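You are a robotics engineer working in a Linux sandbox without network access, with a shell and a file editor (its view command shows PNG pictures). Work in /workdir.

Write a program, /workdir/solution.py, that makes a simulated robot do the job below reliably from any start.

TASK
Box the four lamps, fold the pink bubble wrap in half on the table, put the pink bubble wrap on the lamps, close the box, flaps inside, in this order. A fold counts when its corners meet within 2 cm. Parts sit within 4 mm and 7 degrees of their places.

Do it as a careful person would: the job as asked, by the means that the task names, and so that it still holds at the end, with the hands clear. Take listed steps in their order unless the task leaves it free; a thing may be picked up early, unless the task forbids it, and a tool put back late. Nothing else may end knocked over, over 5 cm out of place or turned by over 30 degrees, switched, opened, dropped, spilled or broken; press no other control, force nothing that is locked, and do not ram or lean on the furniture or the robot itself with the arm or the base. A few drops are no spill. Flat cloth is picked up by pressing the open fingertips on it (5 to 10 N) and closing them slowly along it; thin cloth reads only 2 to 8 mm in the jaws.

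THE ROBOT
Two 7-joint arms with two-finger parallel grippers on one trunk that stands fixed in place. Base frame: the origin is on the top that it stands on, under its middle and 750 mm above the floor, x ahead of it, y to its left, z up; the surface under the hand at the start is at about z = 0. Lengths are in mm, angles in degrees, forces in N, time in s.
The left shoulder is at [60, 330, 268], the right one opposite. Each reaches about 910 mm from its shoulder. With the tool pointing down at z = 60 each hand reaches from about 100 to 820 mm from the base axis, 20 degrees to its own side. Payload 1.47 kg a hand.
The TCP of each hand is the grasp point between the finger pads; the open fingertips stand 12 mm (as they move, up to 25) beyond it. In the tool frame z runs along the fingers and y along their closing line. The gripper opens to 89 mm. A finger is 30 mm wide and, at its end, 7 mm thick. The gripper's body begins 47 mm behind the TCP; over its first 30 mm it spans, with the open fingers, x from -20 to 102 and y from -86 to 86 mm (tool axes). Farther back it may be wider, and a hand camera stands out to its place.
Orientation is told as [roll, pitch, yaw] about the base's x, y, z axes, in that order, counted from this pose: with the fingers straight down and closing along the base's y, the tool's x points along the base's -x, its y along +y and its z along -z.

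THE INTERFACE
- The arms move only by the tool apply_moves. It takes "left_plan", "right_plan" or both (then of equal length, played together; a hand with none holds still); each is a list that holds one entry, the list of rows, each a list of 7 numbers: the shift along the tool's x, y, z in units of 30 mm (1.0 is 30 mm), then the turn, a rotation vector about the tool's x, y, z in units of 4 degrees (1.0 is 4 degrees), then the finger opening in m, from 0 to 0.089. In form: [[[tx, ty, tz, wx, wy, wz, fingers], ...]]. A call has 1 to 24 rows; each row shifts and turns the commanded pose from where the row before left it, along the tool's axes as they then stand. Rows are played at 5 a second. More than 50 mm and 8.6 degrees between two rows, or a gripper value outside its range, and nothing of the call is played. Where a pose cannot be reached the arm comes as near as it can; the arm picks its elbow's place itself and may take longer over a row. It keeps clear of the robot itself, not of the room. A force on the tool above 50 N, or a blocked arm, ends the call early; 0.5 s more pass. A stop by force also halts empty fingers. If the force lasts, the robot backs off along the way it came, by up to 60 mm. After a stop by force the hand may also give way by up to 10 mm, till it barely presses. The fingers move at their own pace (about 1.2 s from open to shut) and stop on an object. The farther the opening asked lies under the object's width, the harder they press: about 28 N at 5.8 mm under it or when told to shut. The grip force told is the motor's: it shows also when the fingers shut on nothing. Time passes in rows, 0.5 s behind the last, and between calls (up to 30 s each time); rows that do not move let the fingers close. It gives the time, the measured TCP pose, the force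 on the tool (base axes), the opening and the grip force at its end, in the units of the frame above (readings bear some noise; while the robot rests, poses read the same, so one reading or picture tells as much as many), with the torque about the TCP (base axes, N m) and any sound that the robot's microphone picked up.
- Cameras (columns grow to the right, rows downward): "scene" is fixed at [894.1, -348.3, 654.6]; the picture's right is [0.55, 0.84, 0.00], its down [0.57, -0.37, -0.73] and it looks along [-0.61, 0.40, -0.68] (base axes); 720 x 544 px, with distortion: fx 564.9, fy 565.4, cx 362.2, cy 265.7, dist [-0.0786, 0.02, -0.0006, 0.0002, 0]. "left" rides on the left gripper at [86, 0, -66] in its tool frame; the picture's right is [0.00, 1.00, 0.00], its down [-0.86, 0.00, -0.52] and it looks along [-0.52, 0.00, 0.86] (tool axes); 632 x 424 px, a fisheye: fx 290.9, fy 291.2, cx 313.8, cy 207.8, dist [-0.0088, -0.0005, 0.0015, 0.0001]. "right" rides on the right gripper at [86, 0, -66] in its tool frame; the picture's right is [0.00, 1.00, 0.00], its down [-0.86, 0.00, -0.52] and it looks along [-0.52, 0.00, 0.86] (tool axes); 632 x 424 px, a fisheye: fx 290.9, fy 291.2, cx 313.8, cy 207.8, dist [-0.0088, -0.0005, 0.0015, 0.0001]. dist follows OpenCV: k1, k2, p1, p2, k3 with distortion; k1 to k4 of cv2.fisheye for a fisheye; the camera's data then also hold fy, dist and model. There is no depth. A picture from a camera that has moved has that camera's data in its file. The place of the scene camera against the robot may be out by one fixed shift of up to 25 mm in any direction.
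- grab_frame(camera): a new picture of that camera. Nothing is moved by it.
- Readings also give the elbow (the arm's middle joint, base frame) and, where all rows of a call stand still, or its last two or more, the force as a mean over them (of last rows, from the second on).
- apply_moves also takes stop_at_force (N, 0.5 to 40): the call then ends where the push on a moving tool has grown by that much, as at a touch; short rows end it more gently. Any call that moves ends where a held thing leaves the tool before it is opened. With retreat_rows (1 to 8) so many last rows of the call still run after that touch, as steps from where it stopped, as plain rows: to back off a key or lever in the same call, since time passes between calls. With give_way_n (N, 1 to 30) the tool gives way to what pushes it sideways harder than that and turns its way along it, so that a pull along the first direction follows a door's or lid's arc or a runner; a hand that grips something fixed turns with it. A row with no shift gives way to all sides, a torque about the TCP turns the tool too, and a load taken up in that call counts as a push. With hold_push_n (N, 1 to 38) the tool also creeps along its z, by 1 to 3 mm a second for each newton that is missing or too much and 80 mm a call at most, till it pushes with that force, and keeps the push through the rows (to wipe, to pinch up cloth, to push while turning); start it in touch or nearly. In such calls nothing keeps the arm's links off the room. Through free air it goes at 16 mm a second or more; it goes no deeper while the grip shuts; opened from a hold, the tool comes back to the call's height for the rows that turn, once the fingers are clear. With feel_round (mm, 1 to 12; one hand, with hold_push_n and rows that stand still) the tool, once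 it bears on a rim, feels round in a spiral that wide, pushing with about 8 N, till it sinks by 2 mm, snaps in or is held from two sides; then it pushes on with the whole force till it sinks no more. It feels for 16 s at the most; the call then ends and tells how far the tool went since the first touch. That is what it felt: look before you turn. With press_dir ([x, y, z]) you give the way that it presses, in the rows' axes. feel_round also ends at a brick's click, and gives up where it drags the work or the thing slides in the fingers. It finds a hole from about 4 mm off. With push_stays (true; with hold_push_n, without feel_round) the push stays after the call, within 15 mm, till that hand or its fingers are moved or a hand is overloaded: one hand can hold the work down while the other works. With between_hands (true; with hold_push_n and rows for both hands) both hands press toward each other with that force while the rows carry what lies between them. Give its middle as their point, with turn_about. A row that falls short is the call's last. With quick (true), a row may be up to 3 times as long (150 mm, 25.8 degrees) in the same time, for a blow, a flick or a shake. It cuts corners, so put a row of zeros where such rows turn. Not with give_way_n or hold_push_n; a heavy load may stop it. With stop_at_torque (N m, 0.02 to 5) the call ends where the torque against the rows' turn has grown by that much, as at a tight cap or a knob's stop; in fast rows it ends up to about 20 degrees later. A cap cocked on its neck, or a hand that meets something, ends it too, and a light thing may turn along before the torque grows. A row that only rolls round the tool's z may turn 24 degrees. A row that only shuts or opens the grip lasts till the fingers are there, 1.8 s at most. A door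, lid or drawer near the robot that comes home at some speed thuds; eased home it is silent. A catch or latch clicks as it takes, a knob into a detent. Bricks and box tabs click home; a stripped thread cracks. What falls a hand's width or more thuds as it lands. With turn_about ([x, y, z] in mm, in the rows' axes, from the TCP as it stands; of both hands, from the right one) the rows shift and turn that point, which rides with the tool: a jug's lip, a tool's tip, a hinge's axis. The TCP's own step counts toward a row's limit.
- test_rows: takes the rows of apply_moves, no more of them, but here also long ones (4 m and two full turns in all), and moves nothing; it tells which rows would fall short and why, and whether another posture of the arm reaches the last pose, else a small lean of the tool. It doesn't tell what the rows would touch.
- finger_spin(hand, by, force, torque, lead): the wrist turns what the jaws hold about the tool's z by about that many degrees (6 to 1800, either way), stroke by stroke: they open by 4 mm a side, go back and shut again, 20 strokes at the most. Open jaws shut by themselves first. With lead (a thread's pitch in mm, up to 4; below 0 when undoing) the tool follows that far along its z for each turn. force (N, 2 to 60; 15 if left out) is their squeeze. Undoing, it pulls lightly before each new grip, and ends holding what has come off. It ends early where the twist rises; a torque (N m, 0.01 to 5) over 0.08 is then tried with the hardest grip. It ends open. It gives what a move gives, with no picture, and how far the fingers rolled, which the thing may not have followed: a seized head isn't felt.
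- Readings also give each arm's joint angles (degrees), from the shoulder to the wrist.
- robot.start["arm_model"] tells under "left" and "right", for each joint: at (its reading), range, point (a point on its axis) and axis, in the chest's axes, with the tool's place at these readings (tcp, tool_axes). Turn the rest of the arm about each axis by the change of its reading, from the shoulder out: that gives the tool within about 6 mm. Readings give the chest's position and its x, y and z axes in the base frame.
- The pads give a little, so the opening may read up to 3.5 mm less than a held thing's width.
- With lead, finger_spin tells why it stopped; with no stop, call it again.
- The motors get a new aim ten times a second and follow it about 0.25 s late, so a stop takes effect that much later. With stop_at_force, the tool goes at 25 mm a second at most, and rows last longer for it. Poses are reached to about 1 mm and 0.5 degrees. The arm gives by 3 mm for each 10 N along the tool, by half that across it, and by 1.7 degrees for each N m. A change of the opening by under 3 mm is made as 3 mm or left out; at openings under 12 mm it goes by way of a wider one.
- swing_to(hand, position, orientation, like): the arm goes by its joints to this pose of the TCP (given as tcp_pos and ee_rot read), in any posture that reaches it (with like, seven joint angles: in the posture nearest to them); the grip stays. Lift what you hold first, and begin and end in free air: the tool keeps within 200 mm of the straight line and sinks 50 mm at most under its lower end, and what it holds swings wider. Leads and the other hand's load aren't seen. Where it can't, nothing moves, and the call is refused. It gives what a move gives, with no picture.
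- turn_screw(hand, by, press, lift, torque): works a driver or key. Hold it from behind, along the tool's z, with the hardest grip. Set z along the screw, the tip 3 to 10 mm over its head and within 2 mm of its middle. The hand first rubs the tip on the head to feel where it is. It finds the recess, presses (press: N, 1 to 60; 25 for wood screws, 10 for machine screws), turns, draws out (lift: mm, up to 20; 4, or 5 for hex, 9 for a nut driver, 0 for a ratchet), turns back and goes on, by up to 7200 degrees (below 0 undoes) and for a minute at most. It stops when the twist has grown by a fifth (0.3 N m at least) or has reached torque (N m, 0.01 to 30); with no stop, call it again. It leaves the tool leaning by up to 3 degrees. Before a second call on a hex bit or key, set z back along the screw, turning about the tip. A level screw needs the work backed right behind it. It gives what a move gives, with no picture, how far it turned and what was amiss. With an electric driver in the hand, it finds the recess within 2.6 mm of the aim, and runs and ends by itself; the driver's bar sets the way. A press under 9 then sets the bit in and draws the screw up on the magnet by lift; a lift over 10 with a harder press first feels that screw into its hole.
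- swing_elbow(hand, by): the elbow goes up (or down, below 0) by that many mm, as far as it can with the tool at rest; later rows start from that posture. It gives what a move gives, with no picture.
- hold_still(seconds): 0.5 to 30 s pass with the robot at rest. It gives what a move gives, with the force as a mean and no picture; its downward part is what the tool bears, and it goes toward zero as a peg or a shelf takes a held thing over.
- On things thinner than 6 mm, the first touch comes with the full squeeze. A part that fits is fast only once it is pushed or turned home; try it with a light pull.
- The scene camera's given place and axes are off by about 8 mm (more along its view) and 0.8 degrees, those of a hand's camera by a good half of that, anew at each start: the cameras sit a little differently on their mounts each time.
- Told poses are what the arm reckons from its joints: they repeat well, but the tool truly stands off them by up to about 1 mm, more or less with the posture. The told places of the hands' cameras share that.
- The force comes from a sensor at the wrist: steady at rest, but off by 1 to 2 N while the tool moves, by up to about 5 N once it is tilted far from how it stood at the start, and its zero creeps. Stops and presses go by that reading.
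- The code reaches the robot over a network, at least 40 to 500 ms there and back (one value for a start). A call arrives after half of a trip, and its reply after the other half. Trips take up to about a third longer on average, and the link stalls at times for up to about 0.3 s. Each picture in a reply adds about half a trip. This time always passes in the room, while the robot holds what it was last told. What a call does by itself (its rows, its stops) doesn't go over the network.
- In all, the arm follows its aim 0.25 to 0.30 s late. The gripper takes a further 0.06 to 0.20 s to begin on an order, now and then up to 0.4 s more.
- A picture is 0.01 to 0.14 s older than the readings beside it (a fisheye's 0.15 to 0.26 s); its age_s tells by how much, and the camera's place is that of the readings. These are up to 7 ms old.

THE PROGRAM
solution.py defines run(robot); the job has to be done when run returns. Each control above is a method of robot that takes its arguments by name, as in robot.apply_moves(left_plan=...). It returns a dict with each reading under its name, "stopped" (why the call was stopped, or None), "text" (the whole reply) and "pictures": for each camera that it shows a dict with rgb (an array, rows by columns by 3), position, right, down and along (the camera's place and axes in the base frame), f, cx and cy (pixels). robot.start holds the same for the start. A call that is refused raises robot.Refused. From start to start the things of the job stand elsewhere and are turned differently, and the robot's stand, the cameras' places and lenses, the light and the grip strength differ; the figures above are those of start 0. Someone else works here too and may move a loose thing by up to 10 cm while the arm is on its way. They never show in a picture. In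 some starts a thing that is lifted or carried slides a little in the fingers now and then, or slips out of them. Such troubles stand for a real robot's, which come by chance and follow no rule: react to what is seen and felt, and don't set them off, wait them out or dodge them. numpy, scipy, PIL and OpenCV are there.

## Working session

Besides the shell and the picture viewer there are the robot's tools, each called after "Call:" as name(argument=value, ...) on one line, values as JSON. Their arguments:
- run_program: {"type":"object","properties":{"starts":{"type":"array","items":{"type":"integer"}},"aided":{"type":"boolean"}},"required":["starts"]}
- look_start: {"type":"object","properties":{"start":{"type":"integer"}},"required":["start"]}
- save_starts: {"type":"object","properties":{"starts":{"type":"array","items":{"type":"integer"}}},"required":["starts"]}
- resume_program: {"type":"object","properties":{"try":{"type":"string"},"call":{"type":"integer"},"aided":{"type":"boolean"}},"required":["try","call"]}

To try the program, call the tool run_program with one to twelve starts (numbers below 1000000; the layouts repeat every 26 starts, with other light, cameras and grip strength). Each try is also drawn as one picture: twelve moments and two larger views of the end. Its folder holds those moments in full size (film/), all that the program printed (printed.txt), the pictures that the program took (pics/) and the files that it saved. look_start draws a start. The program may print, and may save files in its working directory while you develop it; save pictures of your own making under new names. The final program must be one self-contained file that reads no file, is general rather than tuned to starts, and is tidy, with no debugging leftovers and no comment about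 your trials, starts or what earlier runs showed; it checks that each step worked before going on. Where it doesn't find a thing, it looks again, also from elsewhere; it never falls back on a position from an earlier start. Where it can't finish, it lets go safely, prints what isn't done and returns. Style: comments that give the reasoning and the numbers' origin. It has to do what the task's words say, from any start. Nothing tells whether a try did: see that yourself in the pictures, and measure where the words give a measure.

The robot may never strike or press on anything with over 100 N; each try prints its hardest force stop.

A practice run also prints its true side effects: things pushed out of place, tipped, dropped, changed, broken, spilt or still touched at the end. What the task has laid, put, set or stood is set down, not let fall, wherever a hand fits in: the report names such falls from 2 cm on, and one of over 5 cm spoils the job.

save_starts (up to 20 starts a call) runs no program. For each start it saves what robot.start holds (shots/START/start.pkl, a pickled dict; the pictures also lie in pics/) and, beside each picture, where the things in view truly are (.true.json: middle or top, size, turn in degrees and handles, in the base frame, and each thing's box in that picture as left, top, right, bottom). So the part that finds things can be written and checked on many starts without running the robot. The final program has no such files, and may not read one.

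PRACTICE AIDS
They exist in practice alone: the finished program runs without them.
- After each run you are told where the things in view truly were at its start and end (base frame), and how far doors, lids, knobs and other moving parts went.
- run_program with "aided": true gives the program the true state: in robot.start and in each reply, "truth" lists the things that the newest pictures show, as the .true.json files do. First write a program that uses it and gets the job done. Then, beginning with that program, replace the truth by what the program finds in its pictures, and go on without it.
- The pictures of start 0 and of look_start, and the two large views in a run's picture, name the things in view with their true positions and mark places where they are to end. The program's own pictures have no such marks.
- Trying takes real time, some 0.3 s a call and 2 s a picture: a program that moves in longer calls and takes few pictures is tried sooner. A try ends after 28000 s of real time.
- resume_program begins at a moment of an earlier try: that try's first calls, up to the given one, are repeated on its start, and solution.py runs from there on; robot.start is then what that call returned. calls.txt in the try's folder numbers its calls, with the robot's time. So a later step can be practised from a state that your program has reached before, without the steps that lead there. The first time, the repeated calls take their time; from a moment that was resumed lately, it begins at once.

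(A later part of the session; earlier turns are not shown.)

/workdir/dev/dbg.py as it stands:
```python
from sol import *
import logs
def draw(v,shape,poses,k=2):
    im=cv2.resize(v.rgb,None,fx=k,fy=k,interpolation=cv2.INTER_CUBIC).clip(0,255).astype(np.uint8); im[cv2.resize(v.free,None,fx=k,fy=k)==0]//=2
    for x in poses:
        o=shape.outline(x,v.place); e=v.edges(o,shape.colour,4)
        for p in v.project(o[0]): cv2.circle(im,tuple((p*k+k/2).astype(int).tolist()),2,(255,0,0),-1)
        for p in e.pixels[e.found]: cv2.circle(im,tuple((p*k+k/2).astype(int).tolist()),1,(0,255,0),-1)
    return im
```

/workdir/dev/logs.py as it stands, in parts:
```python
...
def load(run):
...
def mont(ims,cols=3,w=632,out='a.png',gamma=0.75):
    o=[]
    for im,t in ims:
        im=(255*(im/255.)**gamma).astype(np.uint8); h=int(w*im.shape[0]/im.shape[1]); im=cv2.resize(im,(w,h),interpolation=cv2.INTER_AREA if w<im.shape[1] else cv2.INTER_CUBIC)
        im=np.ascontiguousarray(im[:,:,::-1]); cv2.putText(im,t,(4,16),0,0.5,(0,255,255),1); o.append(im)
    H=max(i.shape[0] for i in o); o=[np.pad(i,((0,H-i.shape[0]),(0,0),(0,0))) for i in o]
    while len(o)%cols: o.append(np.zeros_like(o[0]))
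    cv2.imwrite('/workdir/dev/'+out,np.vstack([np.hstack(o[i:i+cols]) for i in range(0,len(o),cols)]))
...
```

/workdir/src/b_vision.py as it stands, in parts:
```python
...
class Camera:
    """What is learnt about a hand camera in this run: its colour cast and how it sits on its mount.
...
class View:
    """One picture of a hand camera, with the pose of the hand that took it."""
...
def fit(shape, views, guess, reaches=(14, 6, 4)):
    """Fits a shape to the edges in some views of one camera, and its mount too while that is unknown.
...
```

```bash
cd /workdir/runs; cut -c1-200 044_start0/notes.txt; echo; cut -c1-170 044_start3/notes.txt | head -20; grep -A6 "see_fold" 044_start3/notes.txt | head -12
```

```text
  survey 1-4 t9 lane -211 bin [ 406.4 -528.2   -5.3] boxerr [3.6 3.5 0.4] le180 li181 ri152 tu68
  see_box 4-7 t13 [ 399.5 -196.5  -12.6  180.8  180.9  152.5] boxerr [0.5 2.5 0.4] le180 li181 ri152 tu68 
  drag_box 7-17 t31 [ 400.5 -195.6  -12.5  180.5  180.4  152.2] boxerr [-99.5  13.4  77.5] le180 li181 ri152 tu68 
  see_box 17-26 t43 [ 500.  -205.5  -89.5  181.   179.5  152.7] boxerr [-0.   3.5  0.5] le180 li181 ri152 tu68 
  calibrate 26-38 t58 [ 500.  -209.4  -89.8  181.3  180.1  151.6] [ 1.9  0.5 -3.5 -0.4  0.3  0.3]
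  see_wrap 42-45 t68 [543.1 114.1   0.2] w88.7 wrap top3 d(0, -310)(0, -310) gaps 310 310
  calibrate 45-58 t84 [540.8 114.7   0.7] [-2.   0.1 -9.  -0.4  0.2 -0.4]
get_ready 0-58 t84  wrap top3 d(0, -310)(0, -310) gaps 310 310 boxerr [-0.  -0.4  0.2] le180 li181 ri152 tu68
  see_box 58-62 t90 [ 500.  -209.4  -89.8  181.4  180.   151.7] boxerr [ 0.  -0.4  0.2] le180 li181 ri152 tu68 
  see_lamps 62-65 t94 [296.4 106.9   3.3 163.4  33.4] [323.2 175.4  -0.4 127.2  38.1] [316.6  -0.5  -9.3 149.2  47.2] [286.2 254.3   3.1 163.3  47.2]
  pick_lamp 65-72 t106 right [286.9 255.2   2.5 165.7  45.6] w48.1 f15.1
  draw_out 72-72 t106 False wrap top3 d(0, -310)(0, -310) gaps 310 310 boxerr [ 0.  -0.4  0.2] le180 li181 ri152 tu68
    put_lamp 72 SETBACK the box is not to be seen under the lamp
  box_lamps 58 SETBACK the box is not to be seen under the lamp
let_go 75-80 t121  wrap top3 d(0, -310)(0, -310) gaps 310 310 boxerr [ 1.   8.6 -0.8] le180 li182 ri152 tu68
  see_box 80-83 t124 [ 499.2 -218.5  -88.9  182.   180.4  152.7] boxerr [ 0.2 -0.5  0.1] le180 li182 ri152 tu68 170(57,0,24)
  see_lamps 83-86 t127 [296.6 107.1   3.2 163.4  33.3] [323.2 175.4  -0.4 126.7  37.9] [316.8  -0.3  -9.2 149.2  47.2]
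  pick_lamp 86-93 t140 right [315.4  -2.2 -10.4 153.4  44.7] w48.5 f25.3
  draw_out 93-93 t140 False wrap top3 d(0, -310)(0, -310) gaps 310 310 boxerr [ 0.2 -0.5  0.1] le180 li182 ri152 tu68
    lamp_offset 96-96 t144 -2.7
  put_lamp 93-100 t151 u-57 high 4 170(57,0,24) 158(-56,2,24)
  see_box 100-104 t155 [ 498.9 -216.8  -89.   182.2  180.2  151.6] boxerr [-0.1 -0.8 -0. ] le180 li182 ri152 tu68 170(57,0,24) 158(-56,2,24)
  spread 104-109 t168 [-30.  30.] [-47.  47.] 170(72,0,24) 158(-70,4,24)
  see_box 109-113 t172 [ 498.4 -216.9  -88.7  182.5  180.3  152.7] boxerr [ 0.4 -0.9  0.3] le180 li182 ri152 tu68 170(72,0,24) 158(-70,4,24)
  see_lamps 113-116 t176 [296.8 106.8   3.2 163.3  33.3] [323.3 175.2  -0.3 126.7  38. ]
  pick_lamp 116-123 t189 right [296.6 106.8   2.9 167.5  34.2] w35.5 f13.9
  draw_out 123-123 t189 False wrap top3 d(0, -310)(0, -310) gaps 310 310 boxerr [ 0.4 -0.9  0.3] le180 li182 ri152 tu68
    lamp_offset 126-126 t194 -3.7
  put_lamp 123-130 t202 u9 high 4 170(72,0,24) 171(10,1,24) 158(-70,4,24)
  see_box 130-134 t206 [ 499.  -216.7  -88.8  182.7  180.3  151.9] boxerr [-0.  -0.7  0.2] le180 li183 ri152 tu68 170(72,0,24) 171(10,1,24) 158(-70,4,24)
  spread 134-139 t217 [-45.  -9.] [-47.   7.] 170(72,1,24) 171(27,1,24) 158(-71,4,24)
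  see_box 139-143 t221 [ 498.4 -214.8  -88.7  184.6  180.3  151.8] boxerr [ 0.4 -0.8  0.3] le180 li184 ri152 tu68 170(72,1,24) 171(27,1,24) 158(-71,4,24)
  see_lamps 143-146 t225 [323.3 175.3  -0.3 126.8  37.7]
  pick_lamp 146-153 t237 right [323.3 175.4   0.1 130.9  38.4] w40.1 f13.8
  draw_out 153-153 t237 False wrap top3 d(0, -310)(0, -310) gaps 310 310 boxerr [ 0.4 -0.8  0.3] le180 li184 ri152 tu68
    lamp_offset 156-156 t242 -1.4
  put_lamp 153-160 t249 u-18 high 20 170(72,1,24) 134(-16,0,24) 171(29,1,24) 158(-71,4,24)
  see_box 160-164 t254 [ 498.8 -214.7  -88.8  184.9  180.6  152.2] boxerr [ 0.8 -0.7  0.2] le180 li185 ri152 tu68 170(72,1,24) 134(-16,0,24) 171(29,1,24) 158(-71,4,24)
box_lamps 80-164 t254  wrap top3 d(0, -310)(0, -310) gaps 310 310 boxerr [ 0.8 -0.7  0.2] le180 li185 ri152 tu68
  see_wrap 164-168 t260 [541.6 115.5   0.7] w88.7 wrap top3 d(0, -310)(0, -310) gaps 310 310
    holds_wrap 177-177 t286 True wrap top198 d(-5, -149)(-6, -151) gaps 150 152 boxerr [ 0.8 -0.7  0.2] le180 li185 ri152 tu68
  pinch_middle 168-177 t286 [540.4 115.    0.7] w7.2 wrap top198 d(-5, -149)(-6, -151) gaps 150 152
  lay_folded 177-181 t297  wrap top45 d(-7, -12)(-7, -2) gaps 14 9 boxerr [ 0.8 -0.7  0.2] le180 li185 ri152 tu68
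  see_fold 181-185 t301 [533.7 359.8   0.9 177.4 131.1] w69.5 wrap top45 d(-4, -4)(-6, 10) gaps 8 13
fold_wrap 164-185 t301  wrap top45 d(-4, -4)(-6, 10) gaps 8 13 boxerr [ 0.8 -0.7  0.2] le180 li185 ri152 tu68
  see_box 185-190 t308 [ 498.4 -214.7  -88.8  185.   180.7  152.4] boxerr [ 0.4 -0.7  0.2] le180 li185 ri152 tu68 170(72,1,24) 134(-16,0,24) 171(29,1,24) 158(-71,4,24)
  drag_box 190-201 t328 [ 498.6 -214.4  -88.8  184.7  180.3  151.8] boxerr [  17.6 -133.4  -88.8] le180 li185 ri152 tu68 170(71,0,24) 134(-16,-1,24) 171(28,1,24) 158(-72,4,24)
  see_box 201-210 t338 [480.8 -82.2  -0.  185.6 180.9 153.2] boxerr [-0.2 -1.2 -0. ] le180 li185 ri152 tu68 170(71,0,24) 134(-16,-1,24) 171(28,1,24) 158(-72,4,24)
  wrap_is_inside 210-210 t338 False wrap top45 d(-4, -4)(-6, 10) gaps 8 13 boxerr [-0.2 -1.2 -0. ] le180 li185 ri152 tu68
  see_fold 210-214 t345 [533.7 360.3   1.1 176.7 131.8] w69.5 wrap top45 d(-4, -4)(-6, 10) gaps 8 13
  take_by_fold 214-220 t360 [533.7 360.3   1.1 176.7 131.8] w16.0 wrap top279 d(-21, -51)(-21, -72) gaps 57 79
    holds_wrap 224-224 t368 True wrap top264 d(-15, -58)(-14, -73) gaps 62 79 boxerr [-0.2 -1.2 -0. ] le180 li185 ri152 tu68
  lay_in_box 220-228 t379  wrap top106 d(6, -69)(2, -33) gaps 76 50 boxerr [-0.2 -1.2 -0. ] le180 li185 ri152 tu68
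  see_box 228-232 t385 [480.9 -82.2  -0.  185.6 180.7 152.9] boxerr [-0.1 -1.2 -0. ] le180 li185 ri152 tu68 170(71,0,24) 134(-16,-1,24) 171(28,1,24) 158(-72,4,24)
  wrap_is_inside 232-232 t385 False wrap top106 d(6, -69)(2, -33) gaps 76 50 boxerr [-0.1 -1.2 -0. ] le180 li185 ri152 tu68
  cover_lamps 185 SETBACK the wrap does not lie inside the box
let_go 232-234 t388  wrap top106 d(6, -69)(2, -33) gaps 76 50 boxerr [-0.1 -1.2 -0. ] le180 li185 ri152 tu68
  see_box 234-237 t390 [481.  -82.2  -0.  185.5 180.7 152.8] boxerr [-0.  -1.2 -0. ] le180 li185 ri152 tu68 170(71,0,24) 134(-16,-1,24) 171(28,1,24) 158(-72,4,24)
  wrap_is_inside 237-237 t390 False wrap top106 d(6, -69)(2, -33) gaps 76 50 boxerr [-0.  -1.2 -0. ] le180 li185 ri152 tu68
    see_fold 237 SETBACK the wrap does not lie folded
  cover_lamps 234 SETBACK the wrap does not lie folded
let_go 241-244 t399  wrap top106 d(6, -69)(2, -33) gaps 76 50 boxerr [-0.  -1.2 -0. ] le180 li185 ri152 tu68
  see_box 244-248 t404 [480.8 -82.1  -0.  185.7 180.9 153. ] boxerr [-0.2 -1.1 -0. ] le180 li185 ri152 tu68 170(71,0,24) 134(-16,-1,24) 171(28,1,24) 158(-72,4,24)
  wrap_is_inside 248-248 t404 False wrap top106 d(6, -69)(2, -33) gaps 76 50 boxerr [-0.2 -1.1 -0. ] le180 li185 ri152 tu68
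    see_fold 248 SETBACK the wrap does not lie folded
  cover_lamps 244 SETBACK the wrap does not lie folded
let_go 252-255 t413  wrap top106 d(6, -69)(2, -33) gaps 76 50 boxerr [-0.2 -1.1 -0. ] le180 li185 ri152 tu68
  see_box 255-259 t419 [480.8 -82.1  -0.  185.7 180.9 153. ] boxerr [-0.2 -1.1 -0. ] le180 li185 ri152 tu68 170(71,0,24) 134(-16,-1,24) 171(28,1,24) 158(-72,4,24)
  wrap_is_inside 259-259 t419 False wrap top106 d(6, -69)(2, -33) gaps 76 50 boxerr [-0.2 -1.1 -0. ] le180 li185 ri152 tu68
    see_fold 259 SETBACK the wrap does not lie folded
  cover_lamps 255 SETBACK the wrap does not lie folded
let_go 263-266 t428  wrap top106 d(6, -69)(2, -33) gaps 76 50 boxerr [-0.2 -1.1 -0. ] le180 li185 ri152 tu68

  survey 1-4 t9 lane -210 bin [ 399.9 -526.5   -5.4] boxerr [0.6 3.1 0.2] le180 li180 ri152 tu68
  see_box 4-7 t13 [ 250.1 -186.3  -73.8  180.7  180.1  151.9] boxerr [-0.9  2.7  0.2] le180 li180 ri152 tu68 
  nudge_box 7-11 t22 [ 250.1 -186.3  -73.8  180.7  180.1  151.9] boxerr [-70.9 -17.3   0.2] le180 li181 ri152 tu68 
  see_box 11-21 t34 [ 319.8 -166.1  -73.9  181.   179.9  152. ] boxerr [-1.2  2.9  0.1] le180 li181 ri152 tu68 
  drag_box 21-31 t50 [ 317.9 -167.9  -73.9  180.8  180.2  151.1] boxerr [-182.1   44.1   16.1] le180 li181 ri152 tu68 
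  see_box 31-40 t61 [ 499.5 -208.6  -90.   181.4  179.9  151.9] boxerr [-0.5  3.4  0. ] le180 li181 ri152 tu68 
  calibrate 40-52 t75 [ 499.7 -212.2  -90.   181.1  180.4  151.4] [2.  1.  3.4 0.4 0.2 0. ]
  see_wrap 56-59 t84 [539.5 154.1  -0. ] w88.7 wrap top3 d(0, -310)(-1, -310) gaps 310 310
  calibrate 59-72 t100 [536.7 157.8   0.2] [-1.5  1.1 -0.9 -0.1 -0.4 -0.3]
get_ready 0-72 t100  wrap top3 d(0, -310)(-1, -310) gaps 310 310 boxerr [-0.3 -0.2  0. ] le180 li181 ri152 tu68
  see_box 72-76 t106 [ 499.8 -212.2  -89.9  181.1  180.7  151.7] boxerr [-0.2 -0.2  0.1] le180 li181 ri152 tu68 
  see_lamps 76-79 t109 [308.9 111.3  -3.8 163.5  33.2] [383.9 180.1   0.5 128.   38.3] [367.    4.3  11.2 148.4  47.1] [271.  251.9  -5.1 164.1  47.5]
  pick_lamp 79-86 t120 right [271.2 253.2  -5.6 166.3  45.8] w47.9 f16.0
  draw_out 86-86 t120 False wrap top3 d(0, -310)(-1, -310) gaps 310 310 boxerr [-0.2 -0.2  0.1] le180 li181 ri152 tu68
    put_lamp 86 SETBACK the box is not to be seen under the lamp
  box_lamps 72 SETBACK the box is not to be seen under the lamp
let_go 89-94 t134  wrap top3 d(0, -310)(-1, -310) gaps 310 310 boxerr [ 0.8  7.8 -0.9] le180 li181 ri152 tu68
  see_box 94-97 t137 [ 499.  -220.3  -89.3  181.1  180.1  151.6] boxerr [-0.  -0.3 -0.3] le180 li181 ri152 tu68 170(56,0,24)
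  see_lamps 97-100 t141 [308.8 111.   -3.9 163.6  33.3] [383.8 179.8   0.4 128.2  38.5] [366.8   4.1  11.6 148.4  47. ]
  pick_lamp 100-107 t153 right [365.8   3.2  11.5 153.6  44.8] w48.3 f20.5
  see_fold 195-199 t302 [534.6 362.8   0.9 182.4 132.8] w69.7 wrap top45 d(-14, 8)(-14, 10) gaps 17 18
fold_wrap 178-199 t302  wrap top45 d(-14, 8)(-14, 10) gaps 17 18 boxerr [-0.   0.4  0.5] le180 li186 ri152 tu68
  see_box 199-204 t308 [ 495.6 -217.7  -88.5  185.8  180.6  151.5] boxerr [-0.4  0.3  0.5] le180 li186 ri152 tu68 170(72,0,24) 134(-18,0,24) 171(29,1,24) 158(-72,5,24)
  drag_box 204-215 t328 [ 496.3 -217.4  -88.6  186.   180.5  152. ] boxerr [  15.3 -136.4  -88.6] le181 li186 ri152 tu68 170(73,0,24) 134(-18,0,24) 171(29,1,24) 158(-72,5,24)
  see_box 215-224 t338 [481.3 -80.9   0.2 186.4 180.7 152.5] boxerr [0.3 0.1 0.2] le181 li186 ri152 tu68 170(73,0,24) 134(-18,0,24) 171(29,1,24) 158(-72,5,24)
  wrap_is_inside 224-224 t338 False wrap top45 d(-14, 8)(-14, 10) gaps 17 18 boxerr [0.3 0.1 0.2] le181 li186 ri152 tu68
  see_fold 224-228 t343 [534.4 363.4   1.1 182.1 133.7] w69.7 wrap top45 d(-14, 8)(-14, 10) gaps 17 18
  take_by_fold 228-234 t358 [534.4 363.4   1.1 182.1 133.7] w16.3 wrap top279 d(-27, -51)(-26, -75) gaps 61 82
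    lay_in_box 234 SETBACK stopped in row 5 (left hand): the held thing left the tool; the commanded pose is now the measured one
  cover_lamps 199 SETBACK stopped in row 5 (left hand): the held thing left the tool; the commanded pose is now the measured one
let_go 235-238 t363  wrap top77 d(-21, -246)(-21, -250) gaps 253 258 boxerr [0.3 0.1 0.2] le181 li186 ri152 tu68
  see_box 238-242 t368 [481.3 -80.8   0.1 186.4 180.5 152.2] boxerr [0.3 0.2 0.1] le181 li186 ri152 tu68 170(73,0,24) 134(-18,0,24) 171(29,1,24) 158(-72,5,24)
```

```bash
cd /workdir/dev; grep -n "def " pipe2.py x1.py pipe.py | head -60; cat x1.py | head -120
```

```text
pipe2.py:3:def snap(b,h,tag):
pipe2.py:6:def up(b,h,z=230):
pipe2.py:8:def park(b,hs=('left','right')):
pipe2.py:11:def view(b,h,tag,target,dist,az,tilt):
pipe2.py:16:def calib(b,h):
pipe2.py:19:def drag(b,way,g=24,z=71,h='right'):
pipe2.py:21:    def pose(cc,a,z): return cc-dirv(a+90)*90+Z*z
pipe2.py:22:    def cost(f):
pipe2.py:34:def boxview(b,h,tag,az=180):
pipe2.py:36:def lamp(b,n,uu,zr=0,tipz=13,dv=0):
pipe2.py:49:def lamps(b,dv):
pipe2.py:55:def fold(b,psi=12.2,dy=0,X=590):
pipe2.py:61:    def tcp(y,z): return np.array([X,y0+65+y,z])-R[:,2]*24
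pipe2.py:66:def regrip(b,zf=9,gg=19):
pipe2.py:74:def inbox(b,vend=50,zend=56,gg=19):
pipe2.py:76:    def tcp(y,z): return c+v*y+Z*z-lowtip(R,gg)
pipe2.py:82:def pin(b,vv=38,z=57):
pipe2.py:85:def lower(b,thold=10):
pipe2.py:99:def flap(b,sg,first,t=3):
pipe2.py:108:def tuck(b,t1=30,t2=30):
pipe2.py:124:def run(robot):
x1.py:1:def snap(b,h,tag): b.look(h)
x1.py:2:def flap(b,sg,first,t=3,deep=(55,-58,85),end=(50,-58,71)):
x1.py:11:def lower(b,thold=10):
x1.py:24:def run(robot):
pipe.py:1:def sind(a): return np.sin(np.radians(a))
pipe.py:2:def cosd(a): return np.cos(np.radians(a))
pipe.py:3:def dirv(a): return np.array([cosd(a),sind(a),0.])
pipe.py:5:def hold(b,t): b.take(b.r.hold_still(seconds=t))
pipe.py:6:def park(b,hs=('left','right')):
pipe.py:8:def swing(b,h,p,R):
pipe.py:13:def Y0(b):
pipe.py:16:def drag(b,way,z=71,h='right'):
pipe.py:18:    def pose(cc,a,z): return cc-dirv(a+90)*90+Z*z
pipe.py:19:    def cost(f):
pipe.py:30:def lamp(b,n,uu,zr=0,tipz=13):
pipe.py:42:def spread(b,h,uu,g0,g):
pipe.py:46:def lamps(b):
pipe.py:52:def W_(b): return np.array(b.truth['pink bubble wrap']['own_corners'])
pipe.py:53:def wst(b,tag=''):
pipe.py:58:def wbox(b,tag=''):
pipe.py:62:def pinch(b,h,p,R,g,n=12,f=7,z=80):
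pipe.py:66:def tilted(t,yaw=180): return rot(Z,yaw-180)@rot([1,0,0],-t)@down(180)
pipe.py:67:def lowtip(R,g):
pipe.py:70:def release(b,h,R,g=70,out=0.7):
pipe.py:74:def nose(b):
pipe.py:78:def fold(b,psi=11.7,dy=0,X=590):
pipe.py:84:    def tcp(y,z): return np.array([X,y0+65+y,z])-R[:,2]*24
pipe.py:88:def regrip(b,zf=9,gg=19):
pipe.py:95:def inbox(b,vend=50,zend=56,gg=19):
pipe.py:97:    def tcp(y,z): return c+v*y+Z*z-lowtip(R,gg)
pipe.py:103:def flap(b,sg,first,t=3):
pipe.py:112:def lidpts(b):
pipe.py:116:def lidrod(b,ll=40):
pipe.py:119:    def at(th):
pipe.py:126:def lower(b,thold=10):
pipe.py:139:def tuck(b,t1=30,t2=40):
def snap(b,h,tag): b.look(h)
def flap(b,sg,first,t=3,deep=(55,-58,85),end=(50,-58,71)):
    h='right'; c,u,v=b.boxframe()
    R=lean(-v,40)@down(heading(v))
    at=lambda uu,vv,z: c+u*sg*uu+v*vv+Z*z-R[:,2]*tip(0)
    if first: up(b,h); swing(b,h,at(150,-125,190),R)
    b.go(h,(at(150,-125,170),R,0),(at(150,-125,22),))
    b.go(h,*[(at(*w),) for w in ((150,-72,22),(148,-72,50),(140,-70,78),(122,-66,98),(100,-60,108),(72,-58,102),deep)],step=14)
    b.go(h,(at(*end),),step=5); hold(b,t)
    b.go(h,(at(55,-58,90),),(at(70,-60,130),),(at(70,-90,170),),step=20); wst(b,' free')
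def lower(b,thold=10):
    c,u,v,H,e=lidpts(b)
    RR=lean(-v,45)@down(heading(v))
    low=lambda R,g: (R[:,2]*tip(g)+R[:,0]*15*np.sign(-R[2,0]))
    g=80; q=c-v*72-low(RR,g); RL,at=lidrod(b); zt=RL[:,2]
    p=at(188.5)
    b.go('right',(q+Z*130,RR,g),(q+Z*115,None,g,3))
    b.go('right',(q+Z*68,),step=12); b.go('right',(q+Z*58,),step=3)
    up(b,'left'); swing(b,'left',p+v*50+Z*170,RL)
    b.go('left',(p+v*50+Z*60,None,0,4),(p+v*50,None,0,3),(p,None,0,3)); wst(b,'HELD'); b.boxst()
    b.go('left',*[(at(t),) for t in np.linspace(188.5,35,22)[1:]],step=25); b.boxst('lid35')
    b.go('right',(b.p['right']+Z*6,),(b.p['right']+Z*8-v*60,),step=15)
    b.go('left',*[(at(t),) for t in (28,20,14,12.2)]); b.look('right'); b.go('left',(at(4),),step=6); b.boxst('lid4')
def run(robot):
    b=Bot(robot); b.look('scene'); b.look('right'); wbox(b,'start'); c,u,v=b.boxframe()
    b.go('right',(b.p['right']-v*60+Z*30,))
    flap(b,-1,True); flap(b,1,False)
    lower(b); wbox(b,'lid')
```

```bash
cd /workdir/dev; python3 - <<'E'
import logs
ims=[]
for r in ('044_start0','044_start3'):
    L=logs.load(r)
    ims+=[(e['pic']['rgb'],r+e['tag']) for e in L if e['tag']=='put_lamp'][:2]+[(e['pic']['rgb'],r+e['tag']) for e in L if e['tag']=='see_fold'][1:2]
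logs.mont(ims,3,632)
E
ls ../runs/044_start0 ../runs/044_start0/pics | head -30; sed -n 212,230p ../runs/044_start0/calls.txt
```

```text
../runs/044_start0:
calls.txt
film
film.png
log.pkl
notes.txt
pics
printed.txt
solution.py
states.pkl

../runs/044_start0/pics:
000_left.json
000_left.png
000_right.json
000_right.png
000_scene.json
000_scene.png
005_right.json
005_right.png
009_right.json
009_right.png
013_right.json
013_right.png
026_right.json
026_right.png
029_right.json
029_right.png
033_right.json
033_right.png
212 343.8 s swing_to
213 345.0 s hold_still
214 345.1 s grab_frame
215 346.2 s apply_moves
216 348.1 s swing_to
217 350.8 s apply_moves
218 352.6 s apply_moves
219 355.5 s apply_moves
220 360.2 s apply_moves
221 364.8 s apply_moves
222 366.4 s hold_still
223 367.6 s hold_still
224 367.8 s grab_frame
225 372.8 s apply_moves
226 374.7 s apply_moves
227 376.6 s apply_moves
228 379.0 s apply_moves
229 381.0 s swing_to
230 383.9 s swing_to
```

View /workdir/dev/a.png

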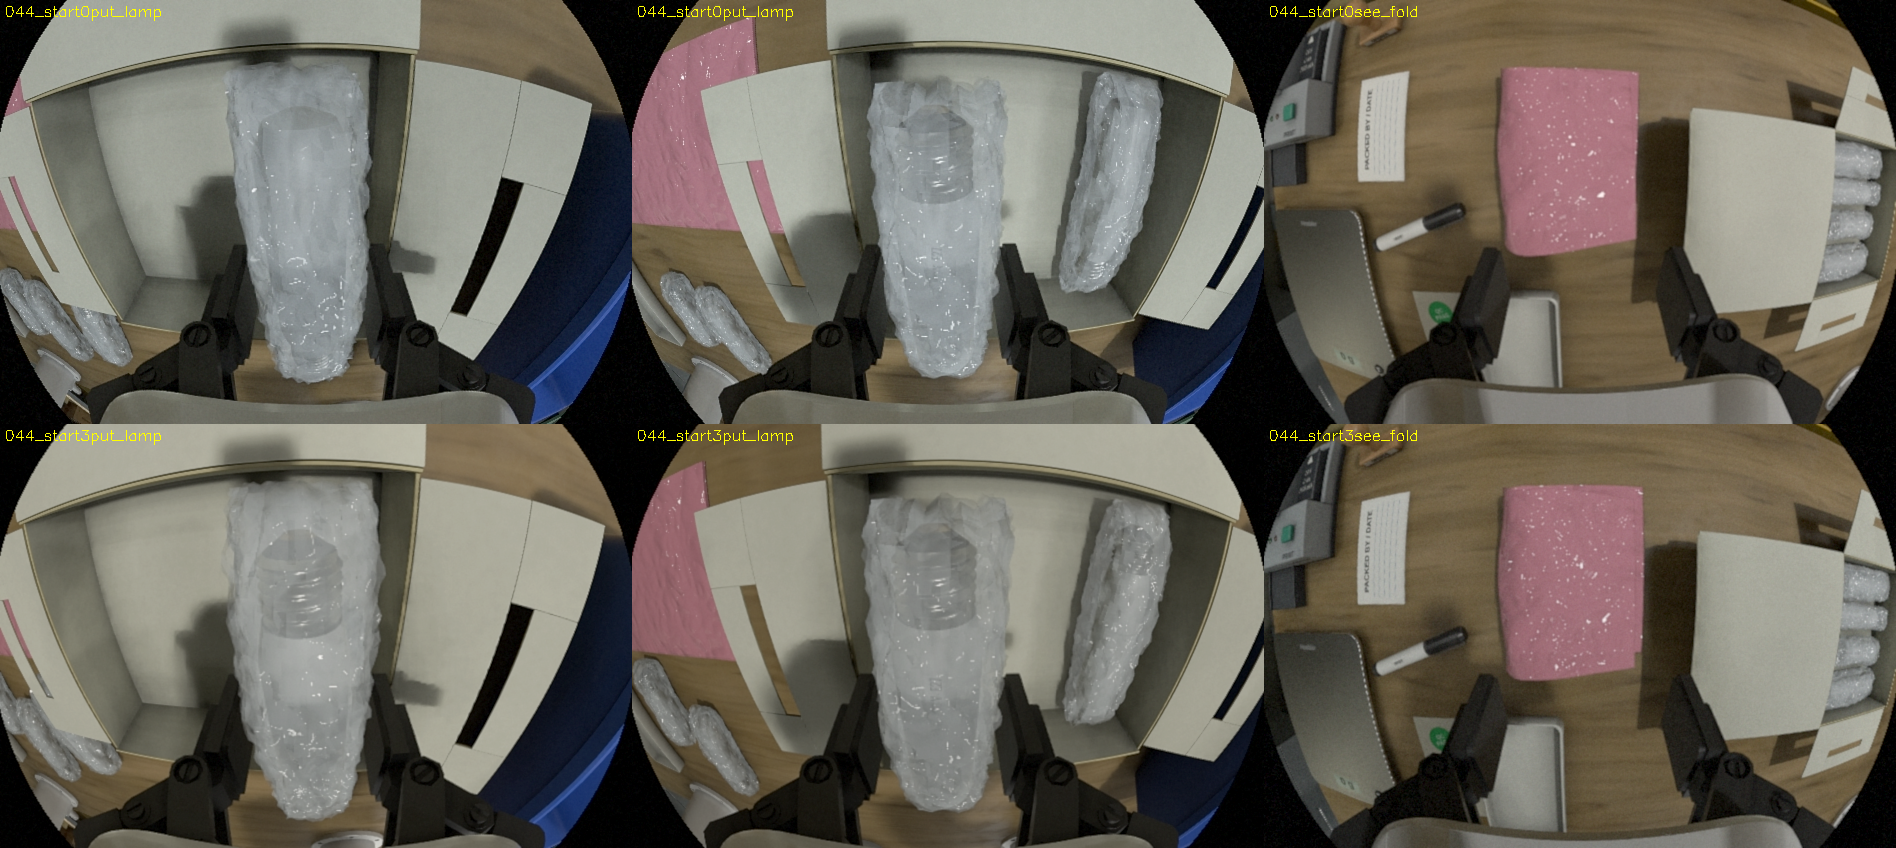

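```bash
cd /workdir/dev; sed -n 55,81p pipe2.py; sed -n 66,77p pipe.py; cat > t13.py <<'E'
from dbg import *
np.set_printoptions(precision=2,suppress=True,linewidth=200)
def views(run):
    for e in logs.load(run):
        cam=Camera(); vars(cam).update(e['camera']); T=e['truth']; b=T['mailer box']
        try: e['xt']=np.array([*b['centre'][:2],b['yaw'],T['mailer box lid']['now'],T['mailer box left flap']['now'],T['mailer box right flap']['now']])
        except KeyError: e['xt']=None
        yield e,View(cam,e['pic'],e['p'],e['R'],e['g'])
if __name__=='__main__':
  ims=[]
  for r in ('044_start0','044_start3'):
    for e,v in views(r):
        if e['tag']=='put_lamp':
            x,s=fit(Box,[v],e['xt']); print(x-e['xt'],s); ims.append((draw(v,Box,[x]),r))
  logs.mont(ims[:2],2,950)
E
python3 t13.py; grep -h "nose\|hang\|lift" ../runs/041_start*/printed.txt | head -20
```

```text
def fold(b,psi=12.2,dy=0,X=590):
    h='left'; p=W_(b).mean(0)+[0,dy,0]; y0=Y0(b)
    up(b,h); swing(b,h,[p[0],p[1],200],down(180+psi)); hold(b,.5); snap(b,h,'prepinch')
    pinch(b,h,p,down(180+psi),60); w=b.width(h)
    b.go(h,(b.p[h]+Z*180,down(180)),step=20)
    R=tilted(45)
    def tcp(y,z): return np.array([X,y0+65+y,z])-R[:,2]*24
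    b.go(h,(tcp(-20,170),R),step=15,turn=6)
    b.go(h,*[(tcp(y,z),) for y,z in LAY],step=12)
    release(b,h,R); hold(b,1); wst(b,'TABLE')
    t=np.array([X,y0+130,0]); view(b,h,'foldtop',t,260,180,0); view(b,h,'foldfront',t-[0,40,0],200,90,40)
def regrip(b,zf=9,gg=19):
    h='left'; n,a=nose(b); R=tilted(45,180+a); g=66
    f=np.array([n[0],n[1]-18,zf])
    up(b,h,180); swing(b,h,f-lowtip(R,g)+[0,45,140],R); b.grip(h,g); snap(b,h,'prenose')
    b.go(h,(f-lowtip(R,g)+[0,45,60],R,g),(f-lowtip(R,g)+[0,40,0],),step=20); b.go(h,(f-lowtip(R,g),),step=8)
    b.go(h,*[(f-lowtip(R,k),R,k) for k in np.linspace(g,gg,9)[1:]],(None,None,gg,3)); w=b.width(h)
    p=b.p[h].copy()
    b.go(h,(p+[0,-40,60],),(p+[0,-120,170],),(p+[0,-130,250],),step=15)
def inbox(b,vend=50,zend=56,gg=19):
    h='left'; c,u,v=b.boxframe(); R=tilted(45,180+heading(u))
    def tcp(y,z): return c+v*y+Z*z-lowtip(R,gg)
    b.go(h,(tcp(-40,240),R),step=20); hold(b,1); snap(b,h,'hang')
    b.go(h,(tcp(-40,205),),(tcp(-35,175),),(tcp(-5,125),),(tcp(25,85),),(tcp(vend,zend),),step=12)
    f=b.p[h]+lowtip(R,gg)
    b.go(h,*[(f-lowtip(R,k),R,k) for k in np.linspace(gg,70,7)[1:]])
    b.go(h,(b.p[h]+v*25+Z*10,),(b.p[h]+v*45+Z*30,),step=10); b.go(h,(b.p[h]+Z*120+v*90,),step=20); wbox(b,'INBOX')
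def tilted(t,yaw=180): return rot(Z,yaw-180)@rot([1,0,0],-t)@down(180)
def lowtip(R,g):
    y=R[:,1]*np.sign(R[1,1])
    return R[:,2]*tip(g)+y*g/2
def release(b,h,R,g=70,out=0.7):
    f=b.p[h]+lowtip(R,7)
    b.go(h,*[(f-lowtip(R,k)+[0,out*max(0,k-15),0],R,k) for k in np.linspace(7,g,9)[1:]])
    b.go(h,(b.p[h]+[0,15,2],),(b.p[h]+[0,25,80],),step=20)
def nose(b):
    w=b.truth['pink bubble wrap']; C=np.array(w['corners']); C=C[np.argsort(C[:,1])][2:]; C=C[np.argsort(C[:,0])]
    return C.mean(0),heading(C[1]-C[0])
LAY=((30,120),(80,70),(120,35),(145,12))
[-0.95 -0.82  0.19  0.84 -0.29 -0.15] 0.5185185185185185
[-0.35 -0.66  0.13  0.86 -0.09 -0.66] 0.7142857142857143
[-0.69 -1.32  0.3   1.3  -0.26 -0.32] 0.8
[-0.18 -0.87  0.29  1.34 -0.27 -0.11] 0.6842105263157895
[-1.24 -0.    0.13  0.68 -0.31 -0.33] 0.35714285714285715
[-0.79  0.31 -0.25  1.2  -0.17 -0.86] 0.7407407407407407
[-0.46  0.35 -0.18  0.51 -0.44 -0.95] 0.6842105263157895
[-0.67  0.    0.51  1.41 -0.18 -0.65] 0.625
```

View /workdir/dev/a.png

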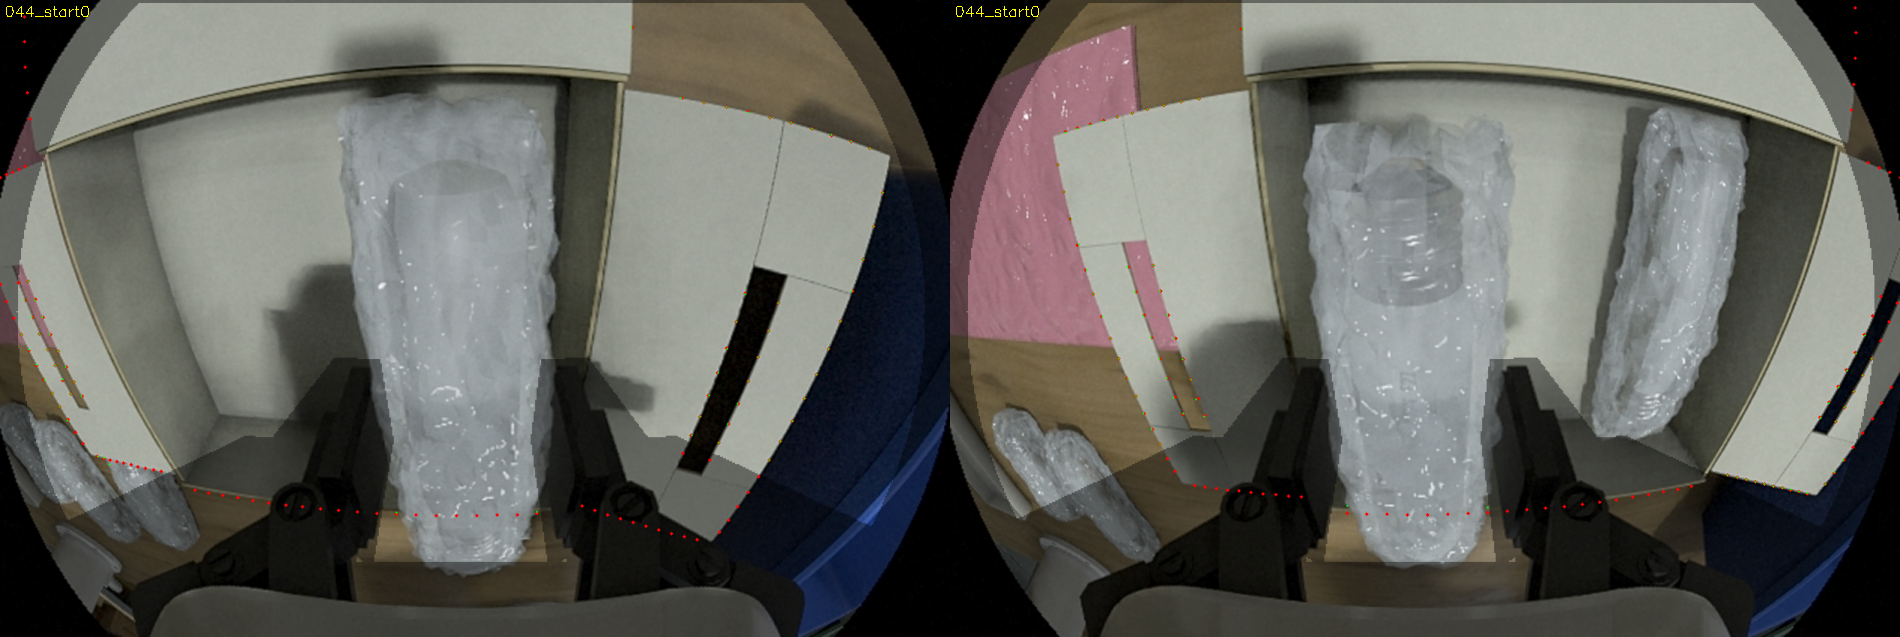

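```bash
cd /workdir/dev; cat > t14.py <<'E'
import logs,numpy as np
np.set_printoptions(precision=1,suppress=True,linewidth=200)
ims=[]
for r in ('041_start2','041_start4','041_start6','041_start27','041_start38','044_start0','044_start3'):
    for e in logs.load(r):
        w=e['truth'].get('pink bubble wrap')
        if e['tag'] in('prenose',) or e['tag']=='see_fold' and e['n']<230: print(r,e['tag'],'corners',w['corners'],w['top_z'])
        if e['tag'] in('hang','lay_in_box'):
            print(r,e['tag'],'g',e['g'],(np.array(w['own_corners'])-e['p']).round().tolist(),w['top_z']-e['p'][2]); ims.append((e['pic']['rgb'],r))
logs.mont(ims,3,600)
E
python3 t14.py; tail -5 pipe2.py; grep -n "regrip\|inbox" pipe2.py
```

```text
041_start2 prenose corners [[678.0, 139.0, 2.0], [678.0, 260.0, 19.0], [507.0, 261.0, 27.0], [503.0, 130.0, 2.0]] 45.0
041_start2 hang g 17.2 [[-80.0, -14.0, -139.0], [-86.0, -72.0, -128.0], [78.0, -68.0, -118.0], [80.0, -16.0, -145.0]] -1.6000000000000227
041_start4 prenose corners [[674.0, 222.0, 12.0], [672.0, 361.0, 23.0], [508.0, 356.0, 28.0], [509.0, 213.0, 8.0]] 45.0
041_start4 hang g 17.6 [[-84.0, -34.0, -131.0], [-84.0, -71.0, -121.0], [81.0, -68.0, -123.0], [73.0, -21.0, -146.0]] 3.0
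041_start6 prenose corners [[674.0, 186.0, 2.0], [673.0, 312.0, 26.0], [507.0, 308.0, 29.0], [507.0, 177.0, 2.0]] 44.0
041_start6 hang g 16.5 [[-86.0, -22.0, -133.0], [-89.0, -70.0, -119.0], [75.0, -66.0, -122.0], [73.0, -14.0, -147.0]] 0.8000000000000114
041_start27 prenose corners [[677.0, 37.0, 2.0], [677.0, 157.0, 18.0], [506.0, 158.0, 28.0], [503.0, 27.0, 2.0]] 45.0
041_start27 hang g 18.1 [[-74.0, -16.0, -140.0], [-81.0, -74.0, -130.0], [83.0, -65.0, -117.0], [86.0, -14.0, -140.0]] -1.1999999999999886
041_start38 prenose corners [[673.0, 169.0, 25.0], [504.0, 171.0, 27.0], [501.0, 49.0, 7.0], [671.0, 35.0, 2.0]] 46.0
041_start38 hang g 17.2 [[106.0, 348.0, -262.0], [135.0, 79.0, -261.0], [298.0, 104.0, -262.0], [268.0, 379.0, -262.0]] -250.10000000000002
044_start0 see_fold corners [[623.0, 226.0, 2.0], [624.0, 357.0, 19.0], [452.0, 355.0, 30.0], [453.0, 228.0, 6.0]] 45.0
044_start0 see_fold corners [[623.0, 226.0, 2.0], [624.0, 357.0, 19.0], [452.0, 355.0, 30.0], [453.0, 228.0, 6.0]] 45.0
044_start0 lay_in_box g 16.0 [[-84.0, -9.0, -135.0], [-94.0, -69.0, -124.0], [70.0, -73.0, -131.0], [78.0, 2.0, -154.0]] -4.800000000000011
044_start3 see_fold corners [[629.0, 229.0, 2.0], [624.0, 358.0, 18.0], [453.0, 359.0, 25.0], [450.0, 237.0, 7.0]] 45.0
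044_start3 see_fold corners [[629.0, 229.0, 2.0], [624.0, 358.0, 18.0], [453.0, 359.0, 25.0], [450.0, 237.0, 7.0]] 45.0
    fold(b); park(b,['left'])
    drag(b,[((480,y0-225),-90),((400,y0-120),0)]); boxview(b,'right','atF'); park(b,['right'])
    regrip(b); inbox(b); c,u,v=b.boxframe(); view(b,'right','inbox',c+Z*55-v*20,200,90,40); b.go('right',(b.p['right']-v*60+Z*30,))
    pin(b); flap(b,1,True); flap(b,-1,False); wst(b,'FLAPS')
    lower(b); tuck(b)
66:def regrip(b,zf=9,gg=19):
74:def inbox(b,vend=50,zend=56,gg=19):
133:    regrip(b); inbox(b); c,u,v=b.boxframe(); view(b,'right','inbox',c+Z*55-v*20,200,90,40); b.go('right',(b.p['right']-v*60+Z*30,))
```

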